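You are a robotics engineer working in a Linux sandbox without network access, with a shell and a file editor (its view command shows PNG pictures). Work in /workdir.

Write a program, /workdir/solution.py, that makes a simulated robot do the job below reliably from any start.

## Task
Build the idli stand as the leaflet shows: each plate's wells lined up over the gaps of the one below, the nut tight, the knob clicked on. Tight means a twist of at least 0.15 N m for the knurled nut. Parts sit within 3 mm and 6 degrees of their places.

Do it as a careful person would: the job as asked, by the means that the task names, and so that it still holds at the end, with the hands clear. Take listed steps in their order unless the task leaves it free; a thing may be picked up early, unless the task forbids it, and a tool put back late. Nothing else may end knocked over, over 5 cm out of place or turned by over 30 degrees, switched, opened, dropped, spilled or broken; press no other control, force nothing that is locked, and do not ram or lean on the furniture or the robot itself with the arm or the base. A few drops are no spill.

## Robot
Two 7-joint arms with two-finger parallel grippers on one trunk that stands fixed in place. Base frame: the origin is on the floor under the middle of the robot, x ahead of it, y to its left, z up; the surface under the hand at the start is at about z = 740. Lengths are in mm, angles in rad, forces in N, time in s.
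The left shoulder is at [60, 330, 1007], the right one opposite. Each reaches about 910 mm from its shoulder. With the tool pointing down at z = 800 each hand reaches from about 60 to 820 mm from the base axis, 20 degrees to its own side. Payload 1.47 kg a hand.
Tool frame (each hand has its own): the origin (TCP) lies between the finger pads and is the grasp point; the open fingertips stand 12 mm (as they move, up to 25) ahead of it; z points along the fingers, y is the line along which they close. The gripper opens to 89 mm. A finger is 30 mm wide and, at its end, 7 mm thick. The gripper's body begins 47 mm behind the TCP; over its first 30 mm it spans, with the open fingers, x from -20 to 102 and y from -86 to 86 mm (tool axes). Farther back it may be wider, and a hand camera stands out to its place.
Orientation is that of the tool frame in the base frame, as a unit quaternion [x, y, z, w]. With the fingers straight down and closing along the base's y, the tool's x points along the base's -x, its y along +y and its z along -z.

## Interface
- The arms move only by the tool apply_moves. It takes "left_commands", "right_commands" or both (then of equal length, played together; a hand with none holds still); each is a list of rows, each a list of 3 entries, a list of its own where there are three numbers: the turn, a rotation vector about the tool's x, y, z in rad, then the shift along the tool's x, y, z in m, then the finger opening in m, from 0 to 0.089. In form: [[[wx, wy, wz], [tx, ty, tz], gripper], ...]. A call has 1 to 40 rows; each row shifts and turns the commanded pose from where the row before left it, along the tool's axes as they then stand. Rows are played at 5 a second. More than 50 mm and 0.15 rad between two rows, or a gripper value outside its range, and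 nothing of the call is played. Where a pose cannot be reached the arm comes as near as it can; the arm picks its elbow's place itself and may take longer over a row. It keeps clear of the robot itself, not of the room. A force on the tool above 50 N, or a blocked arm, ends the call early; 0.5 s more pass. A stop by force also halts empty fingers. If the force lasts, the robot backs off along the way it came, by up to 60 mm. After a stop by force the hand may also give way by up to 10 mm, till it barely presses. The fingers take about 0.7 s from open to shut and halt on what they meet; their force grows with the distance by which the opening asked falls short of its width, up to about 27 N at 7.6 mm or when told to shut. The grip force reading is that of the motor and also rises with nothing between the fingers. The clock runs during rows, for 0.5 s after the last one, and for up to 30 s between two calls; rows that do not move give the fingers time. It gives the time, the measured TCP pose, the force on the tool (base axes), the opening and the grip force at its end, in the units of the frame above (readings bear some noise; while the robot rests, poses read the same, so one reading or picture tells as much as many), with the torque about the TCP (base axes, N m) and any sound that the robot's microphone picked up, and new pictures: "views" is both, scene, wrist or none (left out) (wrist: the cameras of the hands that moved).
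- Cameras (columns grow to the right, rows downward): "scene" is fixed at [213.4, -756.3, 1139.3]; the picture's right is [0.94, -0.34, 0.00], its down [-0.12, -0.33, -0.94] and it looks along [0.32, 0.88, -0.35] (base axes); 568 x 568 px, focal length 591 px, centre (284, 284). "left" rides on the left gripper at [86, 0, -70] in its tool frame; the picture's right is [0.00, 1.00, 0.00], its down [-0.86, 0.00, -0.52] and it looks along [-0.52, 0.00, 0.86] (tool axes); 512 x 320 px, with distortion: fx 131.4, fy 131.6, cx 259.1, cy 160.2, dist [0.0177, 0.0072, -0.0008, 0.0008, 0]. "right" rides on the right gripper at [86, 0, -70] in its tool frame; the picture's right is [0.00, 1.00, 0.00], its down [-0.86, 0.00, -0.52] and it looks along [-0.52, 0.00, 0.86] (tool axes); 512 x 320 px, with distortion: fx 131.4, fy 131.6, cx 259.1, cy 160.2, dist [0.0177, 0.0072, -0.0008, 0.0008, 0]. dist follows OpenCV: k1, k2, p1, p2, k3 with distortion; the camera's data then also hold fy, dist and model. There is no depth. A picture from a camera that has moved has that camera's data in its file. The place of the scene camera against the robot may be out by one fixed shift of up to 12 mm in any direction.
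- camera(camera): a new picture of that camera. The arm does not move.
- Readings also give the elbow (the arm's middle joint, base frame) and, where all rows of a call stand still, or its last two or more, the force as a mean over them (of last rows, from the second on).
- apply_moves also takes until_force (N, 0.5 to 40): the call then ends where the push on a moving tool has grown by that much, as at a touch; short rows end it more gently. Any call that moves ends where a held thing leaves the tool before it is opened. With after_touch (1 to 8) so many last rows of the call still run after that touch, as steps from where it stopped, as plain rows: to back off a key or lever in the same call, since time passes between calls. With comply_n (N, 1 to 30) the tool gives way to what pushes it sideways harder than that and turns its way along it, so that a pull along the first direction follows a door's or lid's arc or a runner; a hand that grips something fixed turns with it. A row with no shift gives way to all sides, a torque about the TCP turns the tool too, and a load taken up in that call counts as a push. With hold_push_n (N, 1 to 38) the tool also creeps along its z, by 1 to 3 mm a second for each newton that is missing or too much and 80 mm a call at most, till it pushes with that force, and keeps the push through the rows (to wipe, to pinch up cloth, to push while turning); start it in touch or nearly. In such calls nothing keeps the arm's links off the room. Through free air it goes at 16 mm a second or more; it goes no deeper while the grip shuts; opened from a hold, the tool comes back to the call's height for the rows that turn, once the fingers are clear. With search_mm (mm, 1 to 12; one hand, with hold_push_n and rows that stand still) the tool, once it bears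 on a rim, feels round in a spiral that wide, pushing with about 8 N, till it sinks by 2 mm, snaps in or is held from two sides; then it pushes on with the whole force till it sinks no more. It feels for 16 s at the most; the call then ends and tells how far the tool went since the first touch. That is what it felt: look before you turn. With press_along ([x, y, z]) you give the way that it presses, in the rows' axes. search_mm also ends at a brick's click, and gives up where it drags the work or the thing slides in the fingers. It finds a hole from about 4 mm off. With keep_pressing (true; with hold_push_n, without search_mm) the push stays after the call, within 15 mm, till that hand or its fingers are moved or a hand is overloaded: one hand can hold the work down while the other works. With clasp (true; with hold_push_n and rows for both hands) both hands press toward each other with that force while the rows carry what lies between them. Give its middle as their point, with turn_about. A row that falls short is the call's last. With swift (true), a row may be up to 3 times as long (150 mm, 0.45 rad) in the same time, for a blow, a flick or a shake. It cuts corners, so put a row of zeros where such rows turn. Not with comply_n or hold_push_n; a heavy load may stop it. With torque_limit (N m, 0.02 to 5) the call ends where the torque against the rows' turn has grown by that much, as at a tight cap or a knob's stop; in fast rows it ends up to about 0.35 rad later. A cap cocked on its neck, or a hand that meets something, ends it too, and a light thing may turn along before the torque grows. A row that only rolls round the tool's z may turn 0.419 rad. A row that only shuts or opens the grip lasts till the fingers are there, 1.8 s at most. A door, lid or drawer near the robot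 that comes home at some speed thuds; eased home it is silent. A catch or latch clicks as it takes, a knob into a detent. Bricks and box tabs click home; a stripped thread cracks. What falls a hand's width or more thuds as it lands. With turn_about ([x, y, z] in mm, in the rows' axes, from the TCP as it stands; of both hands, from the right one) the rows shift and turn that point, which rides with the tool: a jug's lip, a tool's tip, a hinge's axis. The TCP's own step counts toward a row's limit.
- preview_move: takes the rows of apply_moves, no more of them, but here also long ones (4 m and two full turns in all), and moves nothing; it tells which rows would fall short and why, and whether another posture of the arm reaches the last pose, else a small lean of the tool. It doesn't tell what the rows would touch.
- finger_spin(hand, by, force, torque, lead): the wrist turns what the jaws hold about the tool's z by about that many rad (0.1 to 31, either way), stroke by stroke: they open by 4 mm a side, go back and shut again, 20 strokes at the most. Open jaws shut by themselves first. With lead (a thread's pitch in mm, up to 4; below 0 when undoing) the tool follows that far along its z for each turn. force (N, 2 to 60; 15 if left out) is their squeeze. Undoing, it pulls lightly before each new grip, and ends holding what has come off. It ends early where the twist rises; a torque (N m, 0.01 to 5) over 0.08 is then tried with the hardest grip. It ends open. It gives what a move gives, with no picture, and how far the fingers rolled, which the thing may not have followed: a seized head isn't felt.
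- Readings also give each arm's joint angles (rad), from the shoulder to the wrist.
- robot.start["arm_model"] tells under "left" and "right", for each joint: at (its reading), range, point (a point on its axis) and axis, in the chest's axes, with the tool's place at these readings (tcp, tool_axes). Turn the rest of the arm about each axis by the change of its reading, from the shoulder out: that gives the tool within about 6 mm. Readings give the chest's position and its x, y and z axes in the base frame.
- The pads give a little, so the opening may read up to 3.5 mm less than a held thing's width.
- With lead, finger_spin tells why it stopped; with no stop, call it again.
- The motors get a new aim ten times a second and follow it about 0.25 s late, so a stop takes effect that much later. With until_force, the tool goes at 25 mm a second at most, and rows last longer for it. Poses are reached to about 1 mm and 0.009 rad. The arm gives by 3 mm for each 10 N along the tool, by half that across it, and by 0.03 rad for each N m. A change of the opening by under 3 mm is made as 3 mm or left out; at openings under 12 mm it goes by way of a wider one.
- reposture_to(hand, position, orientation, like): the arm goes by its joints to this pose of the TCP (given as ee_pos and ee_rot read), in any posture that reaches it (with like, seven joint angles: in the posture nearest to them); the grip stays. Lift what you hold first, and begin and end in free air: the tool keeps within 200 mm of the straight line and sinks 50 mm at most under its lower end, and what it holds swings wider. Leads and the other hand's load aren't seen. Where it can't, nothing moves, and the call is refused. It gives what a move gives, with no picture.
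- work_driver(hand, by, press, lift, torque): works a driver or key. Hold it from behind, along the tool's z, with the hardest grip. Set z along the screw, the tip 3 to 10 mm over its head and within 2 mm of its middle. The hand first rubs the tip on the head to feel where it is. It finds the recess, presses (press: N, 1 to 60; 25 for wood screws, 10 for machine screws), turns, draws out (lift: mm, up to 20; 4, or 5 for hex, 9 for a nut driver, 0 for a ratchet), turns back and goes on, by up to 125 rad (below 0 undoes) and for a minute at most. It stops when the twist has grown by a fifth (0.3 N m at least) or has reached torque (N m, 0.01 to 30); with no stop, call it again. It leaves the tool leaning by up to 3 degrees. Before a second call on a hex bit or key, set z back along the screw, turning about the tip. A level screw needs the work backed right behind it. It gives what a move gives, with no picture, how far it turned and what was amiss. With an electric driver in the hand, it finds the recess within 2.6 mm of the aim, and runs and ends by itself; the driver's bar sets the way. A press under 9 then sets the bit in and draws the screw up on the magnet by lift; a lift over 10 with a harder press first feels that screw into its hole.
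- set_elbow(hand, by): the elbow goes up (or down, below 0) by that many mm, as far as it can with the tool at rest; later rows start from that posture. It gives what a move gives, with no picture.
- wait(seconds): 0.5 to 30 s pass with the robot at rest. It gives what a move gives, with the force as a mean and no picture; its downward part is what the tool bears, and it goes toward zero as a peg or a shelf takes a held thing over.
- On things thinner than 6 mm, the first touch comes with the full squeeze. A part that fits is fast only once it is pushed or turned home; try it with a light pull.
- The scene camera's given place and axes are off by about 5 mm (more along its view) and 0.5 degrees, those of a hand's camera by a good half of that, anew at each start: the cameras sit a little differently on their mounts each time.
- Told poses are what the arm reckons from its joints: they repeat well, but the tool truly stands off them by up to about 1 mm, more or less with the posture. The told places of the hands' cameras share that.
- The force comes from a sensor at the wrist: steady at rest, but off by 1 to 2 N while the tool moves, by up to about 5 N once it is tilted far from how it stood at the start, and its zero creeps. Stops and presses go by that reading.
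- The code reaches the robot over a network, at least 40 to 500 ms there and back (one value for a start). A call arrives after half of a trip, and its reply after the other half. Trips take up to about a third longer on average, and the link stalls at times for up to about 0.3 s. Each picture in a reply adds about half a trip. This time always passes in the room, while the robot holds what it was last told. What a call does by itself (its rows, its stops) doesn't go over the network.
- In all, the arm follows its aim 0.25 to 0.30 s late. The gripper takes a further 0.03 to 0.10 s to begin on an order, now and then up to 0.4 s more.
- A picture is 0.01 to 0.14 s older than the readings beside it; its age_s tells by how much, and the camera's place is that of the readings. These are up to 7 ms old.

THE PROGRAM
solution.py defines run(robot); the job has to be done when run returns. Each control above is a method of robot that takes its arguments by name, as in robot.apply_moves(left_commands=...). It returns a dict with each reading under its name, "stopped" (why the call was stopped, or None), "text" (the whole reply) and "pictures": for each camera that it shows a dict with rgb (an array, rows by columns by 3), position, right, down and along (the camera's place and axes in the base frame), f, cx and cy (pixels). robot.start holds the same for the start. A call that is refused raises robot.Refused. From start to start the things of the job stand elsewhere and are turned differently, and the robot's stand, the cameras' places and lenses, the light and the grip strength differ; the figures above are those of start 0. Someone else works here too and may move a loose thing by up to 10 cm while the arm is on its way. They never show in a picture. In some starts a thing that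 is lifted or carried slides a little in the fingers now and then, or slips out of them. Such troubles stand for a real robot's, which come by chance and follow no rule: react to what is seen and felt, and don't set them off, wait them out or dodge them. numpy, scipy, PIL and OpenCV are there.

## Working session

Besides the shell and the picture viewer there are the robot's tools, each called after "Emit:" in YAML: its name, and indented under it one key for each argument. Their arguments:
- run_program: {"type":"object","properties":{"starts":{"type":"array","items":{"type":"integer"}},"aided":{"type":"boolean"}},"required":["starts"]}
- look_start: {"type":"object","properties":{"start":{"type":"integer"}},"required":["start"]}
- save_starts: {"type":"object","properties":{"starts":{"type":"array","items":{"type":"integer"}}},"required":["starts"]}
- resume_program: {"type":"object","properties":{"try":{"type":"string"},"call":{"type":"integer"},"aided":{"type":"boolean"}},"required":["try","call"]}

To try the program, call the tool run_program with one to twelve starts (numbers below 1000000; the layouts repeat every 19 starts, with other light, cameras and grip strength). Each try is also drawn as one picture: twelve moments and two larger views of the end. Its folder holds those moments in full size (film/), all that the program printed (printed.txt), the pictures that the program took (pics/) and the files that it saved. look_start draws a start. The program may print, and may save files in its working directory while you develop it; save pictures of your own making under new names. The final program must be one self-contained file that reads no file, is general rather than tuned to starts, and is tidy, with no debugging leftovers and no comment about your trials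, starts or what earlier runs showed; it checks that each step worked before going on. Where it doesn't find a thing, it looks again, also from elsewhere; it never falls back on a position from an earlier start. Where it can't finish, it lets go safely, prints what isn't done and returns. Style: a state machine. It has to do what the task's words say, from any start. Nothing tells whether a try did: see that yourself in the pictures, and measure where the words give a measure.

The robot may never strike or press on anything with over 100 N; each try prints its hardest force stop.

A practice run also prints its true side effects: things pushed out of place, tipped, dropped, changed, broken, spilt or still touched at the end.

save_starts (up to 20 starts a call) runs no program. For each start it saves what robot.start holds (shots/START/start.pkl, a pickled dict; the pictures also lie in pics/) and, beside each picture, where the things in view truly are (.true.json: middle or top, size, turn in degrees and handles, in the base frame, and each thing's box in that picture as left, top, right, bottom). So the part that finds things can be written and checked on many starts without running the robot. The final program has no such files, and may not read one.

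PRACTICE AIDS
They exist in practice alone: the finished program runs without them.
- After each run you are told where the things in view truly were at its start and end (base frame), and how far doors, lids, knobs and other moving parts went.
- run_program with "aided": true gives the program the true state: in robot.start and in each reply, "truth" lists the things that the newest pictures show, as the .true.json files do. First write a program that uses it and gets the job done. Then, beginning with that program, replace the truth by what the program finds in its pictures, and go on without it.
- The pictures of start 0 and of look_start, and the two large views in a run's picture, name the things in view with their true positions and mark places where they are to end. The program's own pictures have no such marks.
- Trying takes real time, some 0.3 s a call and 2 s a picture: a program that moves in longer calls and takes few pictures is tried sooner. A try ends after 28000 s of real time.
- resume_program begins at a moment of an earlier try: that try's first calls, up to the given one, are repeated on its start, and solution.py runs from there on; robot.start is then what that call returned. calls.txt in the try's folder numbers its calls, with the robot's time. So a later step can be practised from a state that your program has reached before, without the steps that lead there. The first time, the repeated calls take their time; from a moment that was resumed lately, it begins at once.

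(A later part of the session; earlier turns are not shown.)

Emit:
run_program:
  starts: [0]
  aided: true

```text
start 0: the program ran to its end; ended at 500 s after 232 calls; force stops 0; side effects: idli spacer is still touched; picture: runs/008_start0/film.png
truly, at the start (base frame, mm): idli stand foot middle [568.0, 110.0, 832.0], turned -73.0 degrees; idli plate middle [443.0, 461.0, 759.0], turned 100.0 degrees; brass spacer middle [636.0, 512.0, 755.0], turned 145.0 degrees; idli plate middle [443.0, 289.0, 759.0], turned 165.0 degrees; brass spacer middle [585.0, 250.0, 759.0], turned 90.0 degrees; idli plate middle [597.0, 375.0, 759.0], turned 130.0 degrees; brass spacer middle [645.0, 250.0, 759.0], turned 90.0 degrees; idli plate middle [443.0, -69.0, 759.0], turned -170.0 degrees; brass spacer middle [585.0, -30.0, 759.0], turned 90.0 degrees; idli plate middle [443.0, -241.0, 759.0], turned 115.0 degrees; brass spacer middle [565.0, -286.0, 755.0], turned -50.0 degrees; drip hood middle [597.0, -155.0, 759.0], turned 90.0 degrees; knurled nut middle [645.0, -30.0, 755.0], turned 90.0 degrees; black lifting knob middle [645.0, -280.0, 764.0], turned 90.0 degrees; hood board middle [520.0, -155.0, 749.0], turned -90.0 degrees; plate board middle [520.0, 375.0, 749.0], turned -90.0 degrees
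truly, at the end (base frame, mm): idli stand foot middle [568.0, 110.0, 832.0], turned -73.0 degrees; idli plate middle [568.0, 111.0, 791.0], turned 107.0 degrees; brass spacer middle [568.0, 110.0, 831.0], turned 141.0 degrees; idli plate middle [568.0, 110.0, 767.0], turned 167.0 degrees; idli plate middle [568.0, 110.0, 815.0], turned 166.0 degrees; idli plate middle [443.0, -69.0, 759.0], turned -170.0 degrees; brass spacer middle [568.0, 110.0, 922.0], turned 103.0 degrees; idli plate middle [568.0, 111.0, 839.0], turned 107.0 degrees; brass spacer middle [565.0, -286.0, 755.0], turned -50.0 degrees; drip hood middle [597.0, -155.0, 759.0], turned 90.0 degrees; knurled nut middle [645.0, -30.0, 755.0], turned 90.0 degrees; black lifting knob middle [645.0, -280.0, 764.0], turned 90.0 degrees; idli stand leaflet middle [812.0, 65.0, 873.0], turned -93.0 degrees; hood board middle [520.0, -155.0, 749.0], turned -90.0 degrees; plate board middle [520.0, 375.0, 749.0], turned -90.0 degrees
.9 790.3] want 788.0 [-0.8 -0.8 -0.1]
  placed ([569.0, 111.0, 791.0], 107.0, 0, 'foot', [568.0, 111.0, 832.0], -73.0, 0)
== 3 spacer left [645. 250. 759.] cost 0.01 call 133
  grip False 20.0 [-0.2 -0.1  0.4] [-0.1  0.7  0.1  1.7  0.7  1.   1. ]
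  lifted ([645.0, 250.0, 810.0], 90.0, 0, 'foot', [568.0, 111.0, 832.0], -73.0, 0)
  near ([567.0, 111.0, 937.0], 97.0, 0, 'foot', [568.0, 111.0, 832.0], -73.0, 0) [0.1 0.2 0.1 2.  0.8 0.9 1.4]
  thread False [567.6 111.2 909.5]
  seat True [568.3 110.9 800.8] want 799.0 [-1.2  0.5  0.1]
  placed ([568.0, 111.0, 808.0], 97.0, 0, 'foot', [568.0, 111.0, 832.0], -73.0, 0)
== 4 plate left [597.  375.  763.5] cost 0.04 call 151
  grip False 20.8 [ 0.3 -0.1  0.8] [ 0.3  0.4 -0.4  2.2 -1.3  0.3 -1.1]
  lifted ([597.0, 375.0, 806.0], 130.0, 0, 'foot', [568.0, 111.0, 832.0], -73.0, 0)
  near ([569.0, 111.0, 931.0], 166.0, 0, 'foot', [568.0, 111.0, 832.0], -73.0, 0) [ 0.7  0.5 -0.1  1.4 -0.5  1.5 -1. ]
  thread False [568.6 110.7 911.2]
  seat True [567.7 109.7 814.9] want 812.0 [ 0.1  1.  -0.5]
  placed ([568.0, 110.0, 815.0], 166.0, 0, 'foot', [568.0, 110.0, 832.0], -73.0, 0)
== 5 spacer left [636. 512. 755.] cost 0.01 call 172
  grip False 18.9 [ 0.1 -0.2  0. ] [-0.4  0.7 -0.1  1.7  0.9  1.   1. ]
  lifted ([635.0, 513.0, 806.0], 145.0, 0, 'foot', [568.0, 110.0, 832.0], -73.0, 0)
  near ([567.0, 110.0, 937.0], 141.0, 0, 'foot', [568.0, 110.0, 832.0], -73.0, 0) [0.1 0.  0.2 2.2 0.8 0.6 1.7]
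  thread False [567.4 110.1 910.4]
  seat True [568.  110.  824.6] want 823.0 [-1.   0.1  0. ]
  placed ([568.0, 110.0, 832.0], 141.0, 0, 'foot', [568.0, 110.0, 832.0], -73.0, 0)
== 6 plate right [ 443.  -241.   763.5] cost 0.01 call 197
  grip False 20.8 [-0.1 -0.2  0.8] [ 0.2  0.3 -0.2  2.3  0.8  1.   0.6]
  lifted ([443.0, -241.0, 806.0], 115.0, 0, 'foot', [568.0, 110.0, 832.0], -73.0, 0)
  near ([569.0, 110.0, 930.0], 107.0, 0, 'foot', [568.0, 110.0, 832.0], -73.0, 0) [ 0.6  0.5 -0.   1.5  0.7  1.   1.6]
  thread False [568.5 109.7 911.1]
  seat True [568.2 110.8 838.7] want 836.0 [-1.9 -0.4  1. ]
  placed ([568.0, 111.0, 839.0], 107.0, 0, 'foot', [568.0, 110.0, 832.0], -73.0, 0)
== 7 spacer right [585. -30. 759.] cost 0.01 call 218
  grip False 18.4 [0.5 0.  0.2] [0.4 0.6 0.  1.9 1.2 0.5 1.2]
  lifted ([585.0, -30.0, 810.0], 97.0, 1, 'foot', [568.0, 110.0, 832.0], -73.0, 0)
  near ([568.0, 109.0, 937.0], 103.0, 0, 'foot', [568.0, 110.0, 832.0], -73.0, 0) [0.6 0.4 0.  1.7 0.7 0.7 1.8]
  thread True [567.5 109.9 915.3]
end call 232
```

```bash
cd /workdir; cat runs/$(ls runs | tail -1)/printed.txt | cut -c1-170 | head -48
```

```text
== 0 plate left [443.  289.  763.5] cost 0.01 call 2
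  grip False 20.8 [-0.2  0.6  1.1] [-0.   0.3 -0.2  2.3  0.7  1.   0.6]
  lifted ([442.0, 289.0, 806.0], 165.0, 0, 'foot', [568.0, 110.0, 832.0], -73.0, 0)
  near ([568.0, 110.0, 931.0], 167.0, 0, 'foot', [568.0, 110.0, 832.0], -73.0, 0) [ 0.2  0.3 -0.   1.8  0.7  1.2  1.2]
   probe (1, 0) [568.6 109.9 929.4] True [568.7 110.6 923.9] [-0.2  0.2 -0.8] [-20. -30.  40.]
   probe (2, 0) [570.1 110.2 928.3] True [570.2 110.  924.6] [-1.   0.3 -0.1] [-30. -10.  60.]
   probe (3, 0) [570.8 110.1 928.7] True [570.9 110.2 925. ] [-0.3 -0.1  0.5] [-20. -30.  40.]
   probe (-1, 0) [567.2 110.  929.5] False [567.7 110.4 912.1] [-0.6  0.1 -0.7] [ 10. -80.  70.]
   probe (-2, 0) [566.6 110.1 929.3] True [567.1 110.1 924. ] [0.3 0.  0.7] [ 30. -80.  60.]
   probe (-3, 0) [564.4 110.2 929. ] True [564.7 110.1 925. ] [-0.4  0.1  0.4] [-50. -80.  70.]
   probe (0, 1) [567.6 111.3 928.8] True [567.8 111.4 923.5] [-0.2 -0.4 -1.5] [-70. -50.  60.]
   probe (0, 2) [568.1 111.8 929. ] True [567.9 111.6 923.1] [-0.1 -1.4 -1.4] [-90. -60.  50.]
   probe (0, 3) [567.5 113.5 929.8] True [568.  114.1 924.8] [-0.4  0.   0.2] [-30. -70.  70.]
   probe (0, -1) [567.8 109.4 929.2] False [567.8 109.5 911.7] [-0.4  0.2 -0.9] [ 20. -60.  70.]
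   probe (0, -2) [568.7 108.  929.2] True [568.3 108.1 925. ] [-0.3 -0.2  0.3] [ 10. -50.  70.]
   probe (0, -3) [568.2 107.1 928.8] True [567.8 107.3 924.9] [-0.3 -0.1  0.3] [-20. -90.  70.]
  near ([568.0, 110.0, 930.0], 167.0, 0, 'foot', [568.0, 110.0, 832.0], -73.0, 0)
  thread False [568.3 110.6 910.4]
  seat True [568.4 110.1 767. ] want 764.0 [-0.6  0.1 -0.2]
  placed ([568.0, 110.0, 767.0], 167.0, 0, 'foot', [568.0, 110.0, 832.0], -73.0, 0)
== 1 spacer left [585. 250. 759.] cost 0.00 call 60
  grip False 18.4 [-0.   0.1 -0.1] [-0.1  0.6  0.   1.8  0.7  1.1  0.8]
  lifted ([585.0, 250.0, 810.0], 99.0, 1, 'foot', [568.0, 110.0, 832.0], -73.0, 0)
  near ([568.0, 111.0, 937.0], 100.0, 1, 'foot', [568.0, 110.0, 832.0], -73.0, 0) [0.1 0.3 0.1 1.8 0.7 1.2 1.2]
   probe (1, 0) [568.7 110.5 929.3] True [568.6 110.9 922.2] [-0.9 -0.7 -0.1] [-60. -50.  70.]
   probe (2, 0) [570.9 110.6 929.7] True [571.1 110.4 923.5] [-0.7  0.1  0.2] [-40. -30.  70.]
   probe (3, 0) [570.2 110.  928.7] True [570.8 110.7 923.7] [-0.8  0.4  0.3] [-70. -70. 100.]
   probe (-1, 0) [566.7 109.5 928.4] False [567.6 110.6 911.2] [-0.3  0.3 -0.6] [-70. -30.  60.]
   probe (-2, 0) [566.3 110.3 928.5] True [567.2 110.4 921.5] [ 1.5 -0.3 -1.3] [-90. -80.  70.]
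   probe (-3, 0) [563.5 110.5 929.1] True [564.  110.5 923.4] [-0.3  0.1  0.3] [-60. -60.  70.]
   probe (0, 1) [567.7 111.1 929. ] True [567.5 110.8 913.1] [-0.9 -0.9 -0.9] [-90. -70. 100.]
   probe (0, 2) [568.5 112.  929.9] True [568.6 113.3 923.7] [-0.4  0.   0.1] [-90. -50.  80.]
   probe (0, 3) [567.9 112.  928.9] True [568.5 112.9 923.4] [-0.5  0.4  0.3] [-100.  -40.   80.]
   probe (0, -1) [567.5 108.9 929.1] True [567.6 109.2 921.8] [-1.   0.  -0.9] [ -50. -110.  100.]
   probe (0, -2) [567.3 107.9 929.5] True [567.5 108.4 922.5] [-0.7  0.9 -0.2] [ -50. -100.  110.]
   probe (0, -3) [568.5 107.1 929.7] True [568.3 107.1 923.3] [-0.6 -0.2  0.3] [-30. -80.  90.]
  near ([568.0, 110.0, 937.0], 100.0, 1, 'foot', [568.0, 110.0, 832.0], -73.0, 0)
  thread False [568.7 110.7 910.6]
  seat True [568.3 109.9 776.5] want 775.0 [-0.8  0.4 -0.2]
  placed ([569.0, 110.0, 784.0], 100.0, 0, 'foot', [568.0, 110.0, 832.0], -73.0, 0)
== 2 plate left [443.  461.  763.5] cost 0.01 call 115
  grip False 20.8 [0.3 0.7 0.4] [-0.4  0.5 -0.1  1.9  0.3  1.4  0.2]
  lifted ([443.0, 460.0, 806.0], 100.0, 0, 'foot', [568.0, 110.0, 832.0], -73.0, 0)
  near ([568.0, 110.0, 931.0], 107.0, 0, 'foot', [568.0, 110.0, 832.0], -73.0, 0) [0.1 0.5 0.1 1.4 0.5 1.5 1. ]
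  thread False [567.9 111.1 910.6]
  seat True [568.8 111.9 790.3] want 788.0 [-0.8 -0.8 -0.1]
  placed ([569.0, 111.0, 791.0], 107.0, 0, 'foot', [568.0, 111.0, 832.0], -73.0, 0)
== 3 spacer left [645. 250. 759.] cost 0.01 call 133
```

```bash
cd /workdir; ls -la dev runs; wc -l dev/*.py
```

```text
dev:
total 96
drwxr-xr-x 2 agent agent  4096 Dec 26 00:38 .
drwxr-xr-x 7 agent agent  4096 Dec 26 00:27 ..
-rw-r--r-- 1 agent agent  2382 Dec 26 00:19 base.py
-rw-r--r-- 1 agent agent  1276 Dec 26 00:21 cam0.py
-rw-r--r-- 1 agent agent    70 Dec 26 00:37 d_cam.py
-rw-r--r-- 1 agent agent  4273 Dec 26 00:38 d_job1.py
-rw-r--r-- 1 agent agent  1062 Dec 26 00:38 d_log.py
-rw-r--r-- 1 agent agent  1926 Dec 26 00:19 e1.py
-rw-r--r-- 1 agent agent  1061 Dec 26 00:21 e2.py
-rw-r--r-- 1 agent agent  2241 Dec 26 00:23 e3.py
-rw-r--r-- 1 agent agent  1733 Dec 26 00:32 e4.py
-rw-r--r-- 1 agent agent  1266 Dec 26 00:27 kin0.py
-rw-r--r-- 1 agent agent  3807 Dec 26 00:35 m0_head.py
-rw-r--r-- 1 agent agent  6116 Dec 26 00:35 m1_arm.py
-rw-r--r-- 1 agent agent  3725 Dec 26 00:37 m2_hand.py
-rw-r--r-- 1 agent agent 11526 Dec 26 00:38 m4_plan.py
-rw-r--r-- 1 agent agent   642 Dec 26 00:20 mont.py
-rw-r--r-- 1 agent agent  1498 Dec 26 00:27 t_ik.py
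-rw-r--r-- 1 agent agent   829 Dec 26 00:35 t_k.py
-rw-r--r-- 1 agent agent  1589 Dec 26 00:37 t_p.py

runs:
total 32
drwxr-xr-x 8 agent agent 4096 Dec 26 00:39 .
drwxr-xr-x 7 agent agent 4096 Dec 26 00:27 ..
drwxr-xr-x 3 agent agent 4096 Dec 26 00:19 002_start16
drwxr-xr-x 4 agent agent 4096 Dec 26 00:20 003_start0
drwxr-xr-x 4 agent agent 4096 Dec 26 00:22 004_start0
drwxr-xr-x 4 agent agent 4096 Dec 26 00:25 005_start0
drwxr-xr-x 4 agent agent 4096 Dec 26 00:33 007_start0
drwxr-xr-x 4 agent agent 4096 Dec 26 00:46 008_start0
   46 dev/base.py
   23 dev/cam0.py
    3 dev/d_cam.py
   67 dev/d_job1.py
   21 dev/d_log.py
   36 dev/e1.py
   18 dev/e2.py
   39 dev/e3.py
   27 dev/e4.py
   23 dev/kin0.py
  129 dev/m0_head.py
  116 dev/m1_arm.py
   92 dev/m2_hand.py
  243 dev/m4_plan.py
   12 dev/mont.py
   24 dev/t_ik.py
   15 dev/t_k.py
   28 dev/t_p.py
  962 total
```

```bash
cd /workdir/dev; cat m0_head.py m1_arm.py m2_hand.py d_cam.py
```

```text
"""Builds the idli stand: five plates and spacers in turn, the hood, the nut and the knob.

Lengths are in mm and angles in rad.  A pose is a 4 x 4 matrix in the base frame.  The frame
of a part has its z along the bore and its origin at the lower mouth of the bore.
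"""
from dataclasses import dataclass, field

import cv2
import numpy as np
from scipy import ndimage, optimize
from scipy.spatial.transform import Rotation

DEG = np.pi / 180
UP = np.array([0.0, 0.0, 1.0])
SIDES = ("left", "right")

TABLE_Z = 740.0
BOARD_Z = 749.0
ROD_TOP = TABLE_Z + 184.0
ROD_RADIUS = 4.0
BOSS_Z = TABLE_Z + 24.0
FOOT_RADIUS = 58.0
LEAFLET_WIDTH, LEAFLET_HEIGHT, LEAFLET_LEAN = 420.0, 265.0, 33 * DEG


@dataclass(frozen=True)
class Kind:
    """The measures of one sort of part."""
    name: str
    radius: float       # of its widest outline
    width: float        # where the fingers take it
    length: float       # of the bore
    hang: float         # how far it reaches below the bore
    grip_z: float       # where the fingertips end


PLATE = Kind("plate", 68.0, 20.0, 11.0, 9.0, 3.0)
SPACER = Kind("spacer", 10.0, 20.0, 13.0, 0.0, 2.0)
HOOD = Kind("hood", 68.0, 20.0, 11.0, 9.0, 4.0)
NUT = Kind("nut", 14.0, 28.0, 12.0, 0.0, 2.5)
KNOB = Kind("knob", 17.0, 34.0, 31.0, 0.0, 15.0)
STEPS = (PLATE, SPACER) * 5 + (HOOD, NUT, KNOB)


class Trouble(Exception):
    """A step did not work."""


# ------------------------------------------------------------------------------------ poses

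def turn(axis, angle):
    """Rotation(s) about the x, y or z axis."""
    angle = np.asarray(angle, float)
    i, j = {"x": (1, 2), "y": (2, 0), "z": (0, 1)}[axis]
    out = np.tile(np.eye(4), angle.shape + (1, 1))
    out[..., i, i] = out[..., j, j] = np.cos(angle)
    out[..., j, i] = np.sin(angle)
    out[..., i, j] = -np.sin(angle)
    return out


def shift(x, y, z):
    out = np.eye(4)
    out[:3, 3] = x, y, z
    return out


def twist(step):
    """The pose for a shift (three numbers) and a rotation vector (three more)."""
    out = shift(*step[:3])
    out[:3, :3] = Rotation.from_rotvec(step[3:]).as_matrix()
    return out


def apply(pose, points):
    return np.asarray(points) @ np.swapaxes(pose[..., :3, :3], -1, -2) + pose[..., None, :3, 3]


def placed(pose, position):
    out = pose.copy()
    out[:3, 3] = position
    return out


def unit(vectors):
    return vectors / np.maximum(np.linalg.norm(vectors, axis=-1, keepdims=True), 1e-9)


def wrap(angle, period=2 * np.pi):
    return (angle + period / 2) % period - period / 2


def tilt_of(pose):
    return np.arccos(np.clip(pose[2, 2], -1, 1))


def swing(start, end):
    """The least rotation that takes one direction into another."""
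    axis = np.cross(start, end)
    return twist(np.r_[0, 0, 0, unit(axis) * np.arctan2(np.linalg.norm(axis), np.dot(start, end))])


def levelled(pose):
    return placed(swing(pose[:3, 2], UP) @ pose, pose[:3, 3])


def yaw_of(pose):
    level = levelled(pose)
    return np.arctan2(level[1, 0], level[0, 0])


def blend(start, end, count):
    """So many even steps from one pose to another, the first pose left out."""
    share = np.arange(1, count + 1)[:, None] / count
    spin = Rotation.from_matrix(start[:3, :3].T @ end[:3, :3]).as_rotvec()
    out = np.tile(np.eye(4), (count, 1, 1))
    out[:, :3, :3] = start[:3, :3] @ Rotation.from_rotvec(share * spin).as_matrix()
    out[:, :3, 3] = start[:3, 3] + share * (end[:3, 3] - start[:3, 3])
    return out


def hand_pose(facing, lean):
    """Fingers down, the camera behind them, their tips swung forward by lean."""
    return turn("z", facing) @ turn("y", np.pi - lean)


def ring(radius, z, count):
    angle = np.arange(count) * 2 * np.pi / count
    return np.stack([radius * np.cos(angle), radius * np.sin(angle), np.full(count, z)], -1)


# ------------------------------------------------------------------------------------- arms

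UPPER_ARM = np.array([52.5, 0.0, 293.0])
FOREARM = np.array([-77.5, 0.0, 342.5])
WRIST_OFFSET = np.array([-76.0, 0.0, 97.0])
FLANGE_TO_TOOL = shift(0, 0, 149.8) @ turn("z", np.pi)
STRAIGHT_ELBOW = np.arctan2(UPPER_ARM[0], UPPER_ARM[2]) - np.arctan2(FOREARM[0], FOREARM[2])
FINGER_HALF_WIDTH = 15.0


def finger_reach(opening):
    """How far the fingertips stand ahead of the tool's origin."""
    return np.interp(opening, (20, 30, 40, 60, 89), (25.5, 25.2, 24.3, 21.3, 12.6))


def gripper_balls(opening):
    """Balls (x, y, z, radius) that fill out the gripper, in its own axes."""
    tip, side = finger_reach(opening), opening / 2
    balls = []
    for sign in (-1, 1):
        for x in (-11.5, 0, 11.5):
            balls += [(x, sign * (side + 3.5), tip - z, 3.5) for z in (3.5, 12)]
        balls += [(x, sign * (side + 7), tip - z, 8) for x in (-8, 8) for z in (24, 42)]
        balls += [(0, sign * (side + 38), -52, 13), (0, sign * 28, -70, 26), (0, sign * 18, -115, 36)]
    balls += [(-42, 0, -102, 19), (-42, 0, -120, 19), (88, 0, -84, 20), (60, 0, -115, 14), (0, 0, -170, 48)]
    return np.array(balls, float)


class Kinematics:
    """The model of one arm, for many postures at a time."""

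    def __init__(self, start, side):
        model = start["arm_model"][side]
        self.shoulder = np.add(start["chest position"], model["point"][0])
        self.roll = np.sign(model["axis"][0][2])
        self.limits = np.array(model["range"])
        self.limits[3] = STRAIGHT_ELBOW + 0.1, self.limits[3, 1] - 0.1

    def frames(self, q):
        """The frames of the seven joints, and the tool's pose."""
        pose, joints = shift(*self.shoulder), []
        for i, link in enumerate((None, None, None, UPPER_ARM, FOREARM, None, WRIST_OFFSET)):
            if link is not None:
                pose = pose @ shift(*link)
            pose = pose @ (turn("y", q[..., i]) if i % 2 else turn("z", self.roll * q[..., i]))
            joints.append(pose)
        return np.stack(joints, -3), pose @ FLANGE_TO_TOOL

    def jacobian(self, joints, tool):
        axes = np.where(np.arange(7)[:, None] % 2, joints[..., :3, 1], self.roll * joints[..., :3, 2])
        levers = (tool[..., None, :3, 3] - joints[..., :3, 3]) / 500
        return np.swapaxes(np.concatenate([np.cross(axes, levers), axes], -1), -1, -2)

    def postures(self, tool, count):
        """The easiest few postures that reach a pose."""
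        q7 = np.tile(np.linspace(-2.9, 2.9, 59), 2)
        hand = tool @ np.linalg.inv(FLANGE_TO_TOOL) @ turn("z", -self.roll * q7) @ shift(*-WRIST_OFFSET)
        span = hand[:, :3, 3] - self.shoulder
        upper, fore = np.linalg.norm(UPPER_ARM), np.linalg.norm(FOREARM)
        with np.errstate(invalid="ignore", divide="ignore"):
            bend = np.arccos(((span ** 2).sum(1) - upper ** 2 - fore ** 2) / (2 * upper * fore))
            q4 = bend + STRAIGHT_ELBOW
            local = unit(UPPER_ARM @ turn("y", q4)[:, :3, :3] + FOREARM)
            seen = np.einsum("nji,nj->ni", hand[:, :3, :3], unit(span))
            spread = np.arccos(local[:, 2] / np.hypot(seen[:, 0], seen[:, 2]))
        q6 = wrap(np.repeat([1, -1], len(q7) // 2) * spread - np.arctan2(seen[:, 0], seen[:, 2]))
        before = hand @ turn("y", -q6)
        seen = np.einsum("nji,nj->ni", before[:, :3, :3], span)
        q5 = wrap(np.arctan2(local[:, 1], local[:, 0]) - np.arctan2(seen[:, 1], seen[:, 0]))
        top = before @ turn("z", -q5) @ turn("y", -q4)
        q1, q3 = np.arctan2(top[:, 1, 2], top[:, 0, 2]), np.arctan2(top[:, 2, 1], -top[:, 2, 0])
        q2 = np.arccos(np.clip(top[:, 2, 2], -1, 1))
        flip = np.abs(q1) + np.abs(q3) > np.pi
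        q = np.stack([self.roll * wrap(q1 + np.pi * flip), np.where(flip, -q2, q2),
                      self.roll * wrap(q3 + np.pi * flip), q4, self.roll * q5, q6, q7], -1)
        q = q[np.isfinite(q).all(1)]
        strain, best = self.strain(q), []
        for i in np.argsort(strain):
            if strain[i] < 1 and len(best) < count and all(np.abs(q[i] - b).max() > 0.4 for b in best):
                best.append(q[i])
        return best

    def follow(self, q, paths):
        """The postures along tool paths when the joints move least, and each path's worst miss."""
        track, miss = [], np.zeros(len(q))
        for goal in np.swapaxes(paths, 0, 1):
            for _ in range(3):
                joints, tool = self.frames(q)
                spin = np.cross(tool[:, :3, :3], goal[:, :3, :3], axis=1).sum(2) / 2
                error = np.hstack([(goal[:, :3, 3] - tool[:, :3, 3]) / 500, spin])
                jac = self.jacobian(joints, tool)
                pull = np.linalg.solve(jac @ np.swapaxes(jac, 1, 2) + 1e-4 * np.eye(6), error[..., None])
                q = np.clip(q + (jac * pull).sum(1), *self.limits.T)
            track.append(q)
            miss = np.maximum(miss, np.linalg.norm(error, axis=1))
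        return np.stack(track, 1), miss

    def strain(self, q):
        """About 0 in an easy posture; 1 at a joint's end, a singularity or a low elbow."""
        joints, tool = self.frames(q)
        margin = np.minimum(q - self.limits[:, 0], self.limits[:, 1] - q).min(-1)
        jac = self.jacobian(joints, tool)
        weakest = np.sqrt(np.abs(np.linalg.eigvalsh(jac @ np.swapaxes(jac, -1, -2))[..., 0]))
        span = unit(joints[..., 4, :3, 3] - self.shoulder)
        upright = (unit(np.cross(span, joints[..., 3, :3, 3] - self.shoulder)) * unit(np.cross(span, UP))).sum(-1)
        return (np.maximum(0, (0.5 - margin) / 0.46) ** 2 + np.maximum(0, (0.2 - weakest) / 0.17) ** 2
                + 0.8 * (1 - upright))

    def link_balls(self, q):
        """The middles of balls of radius 65 that fill out the forearm and the wrist."""
        joints, _ = self.frames(q)
        elbow, wrist, flange = (joints[..., i, :3, 3] for i in (3, 4, 6))
        return np.stack([elbow, flange, (wrist + flange) / 2]
                        + [wrist + share * (elbow - wrist) for share in (0, 0.2, 0.4, 0.7)], -2)


class Arm:
    """One arm of the robot: its moves and its newest readings."""

    def __init__(self, robot, side):
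        self.robot, self.side = robot, side
        self.model = Kinematics(robot.start, side)
        self.camera = HandCamera()
        self.reply = robot.start
        self.aim = self.pose
        self.gap = 89.0

    def read(self, name):
        return np.array(self.reply[f"{self.side}_{name}"], float)

    @property
    def pose(self):
        out = shift(*self.read("ee_pos"))
        out[:3, :3] = Rotation.from_quat(self.read("ee_rot")).as_matrix()
        return out

    @property
    def joints(self):
        return self.read("joint angles")

    @property
    def opening(self):
        return float(self.read("opening"))

    def view(self):
        return self.camera.view(self.reply["pictures"][self.side], self.read("ee_pos"), self.opening)

    def play(self, poses, **options):
        """Sends the tool through these poses, one row each; tells whether it got to the last."""
        poses = list(poses)
        while poses:
            batch, poses, rows = poses[:40], poses[40:], []
            for pose in batch:
                step, self.aim = np.linalg.inv(self.aim) @ pose, pose
                rows.append([Rotation.from_matrix(step[:3, :3]).as_rotvec().tolist(),
                             (step[:3, 3] / 1000).tolist(), self.gap / 1000])
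            extra = {key: value for key, value in options.items() if key != "views" or not poses}
            self.reply = self.robot.apply_moves(**{f"{self.side}_commands": rows}, **extra)
            if self.reply["stopped"] or np.linalg.norm(self.pose[:3, 3] - self.aim[:3, 3]) > 4:
                self.aim = self.pose
                return False
        return True

    def steps(self, keys, stride):
        poses, last = [], self.aim
        for key in keys:
            change = np.linalg.inv(last) @ key
            angle = Rotation.from_matrix(change[:3, :3]).magnitude()
            poses += list(blend(last, key, int(max(np.linalg.norm(change[:3, 3]) / stride, angle / 0.11)) + 1))
            last = key
        return poses

    def move(self, *keys, stride=30.0, **options):
        """A move through free air."""
        poses = self.steps(keys, stride)
        if not self.play(poses + [poses[-1]] * 2, **options):
            raise Trouble(f"the {self.side} arm did not get there: {self.reply['stopped']}")

    def look(self, *keys, stride=30.0):
        self.move(*(keys or [self.aim]), stride=stride, views="wrist")
        if self.side not in self.reply["pictures"]:
            self.reply["pictures"] = self.robot.camera(camera=self.side)["pictures"]
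        return self.view()

    def feel(self, goal, force, stride):
        """A slow move that ends at a touch; tells whether there was one."""
        return not self.play(self.steps([goal], stride), until_force=force)

    def grip(self, gap):
        self.gap = gap
        self.play([self.aim] * 2)

    def reposture(self, q):
        """Goes to a posture along the straight line between the joint angles."""
        start = self.joints
        pieces = int(np.abs(q - start).max() / 1.0) + 1
        for share in np.arange(1, pieces + 1) / pieces:
            like = start + share * (q - start)
            pose = self.model.frames(like)[1]
            self.reply = self.robot.reposture_to(
                hand=self.side, position=pose[:3, 3].tolist(),
                orientation=Rotation.from_matrix(pose[:3, :3]).as_quat().tolist(), like=like.tolist())
            self.aim = pose
            if self.reply["stopped"]:
                self.aim = self.pose
                raise Trouble(f"the {self.side} arm was stopped: {self.reply['stopped']}")

class HandCamera:
    def view(self, pic, pos, opening): return None
```

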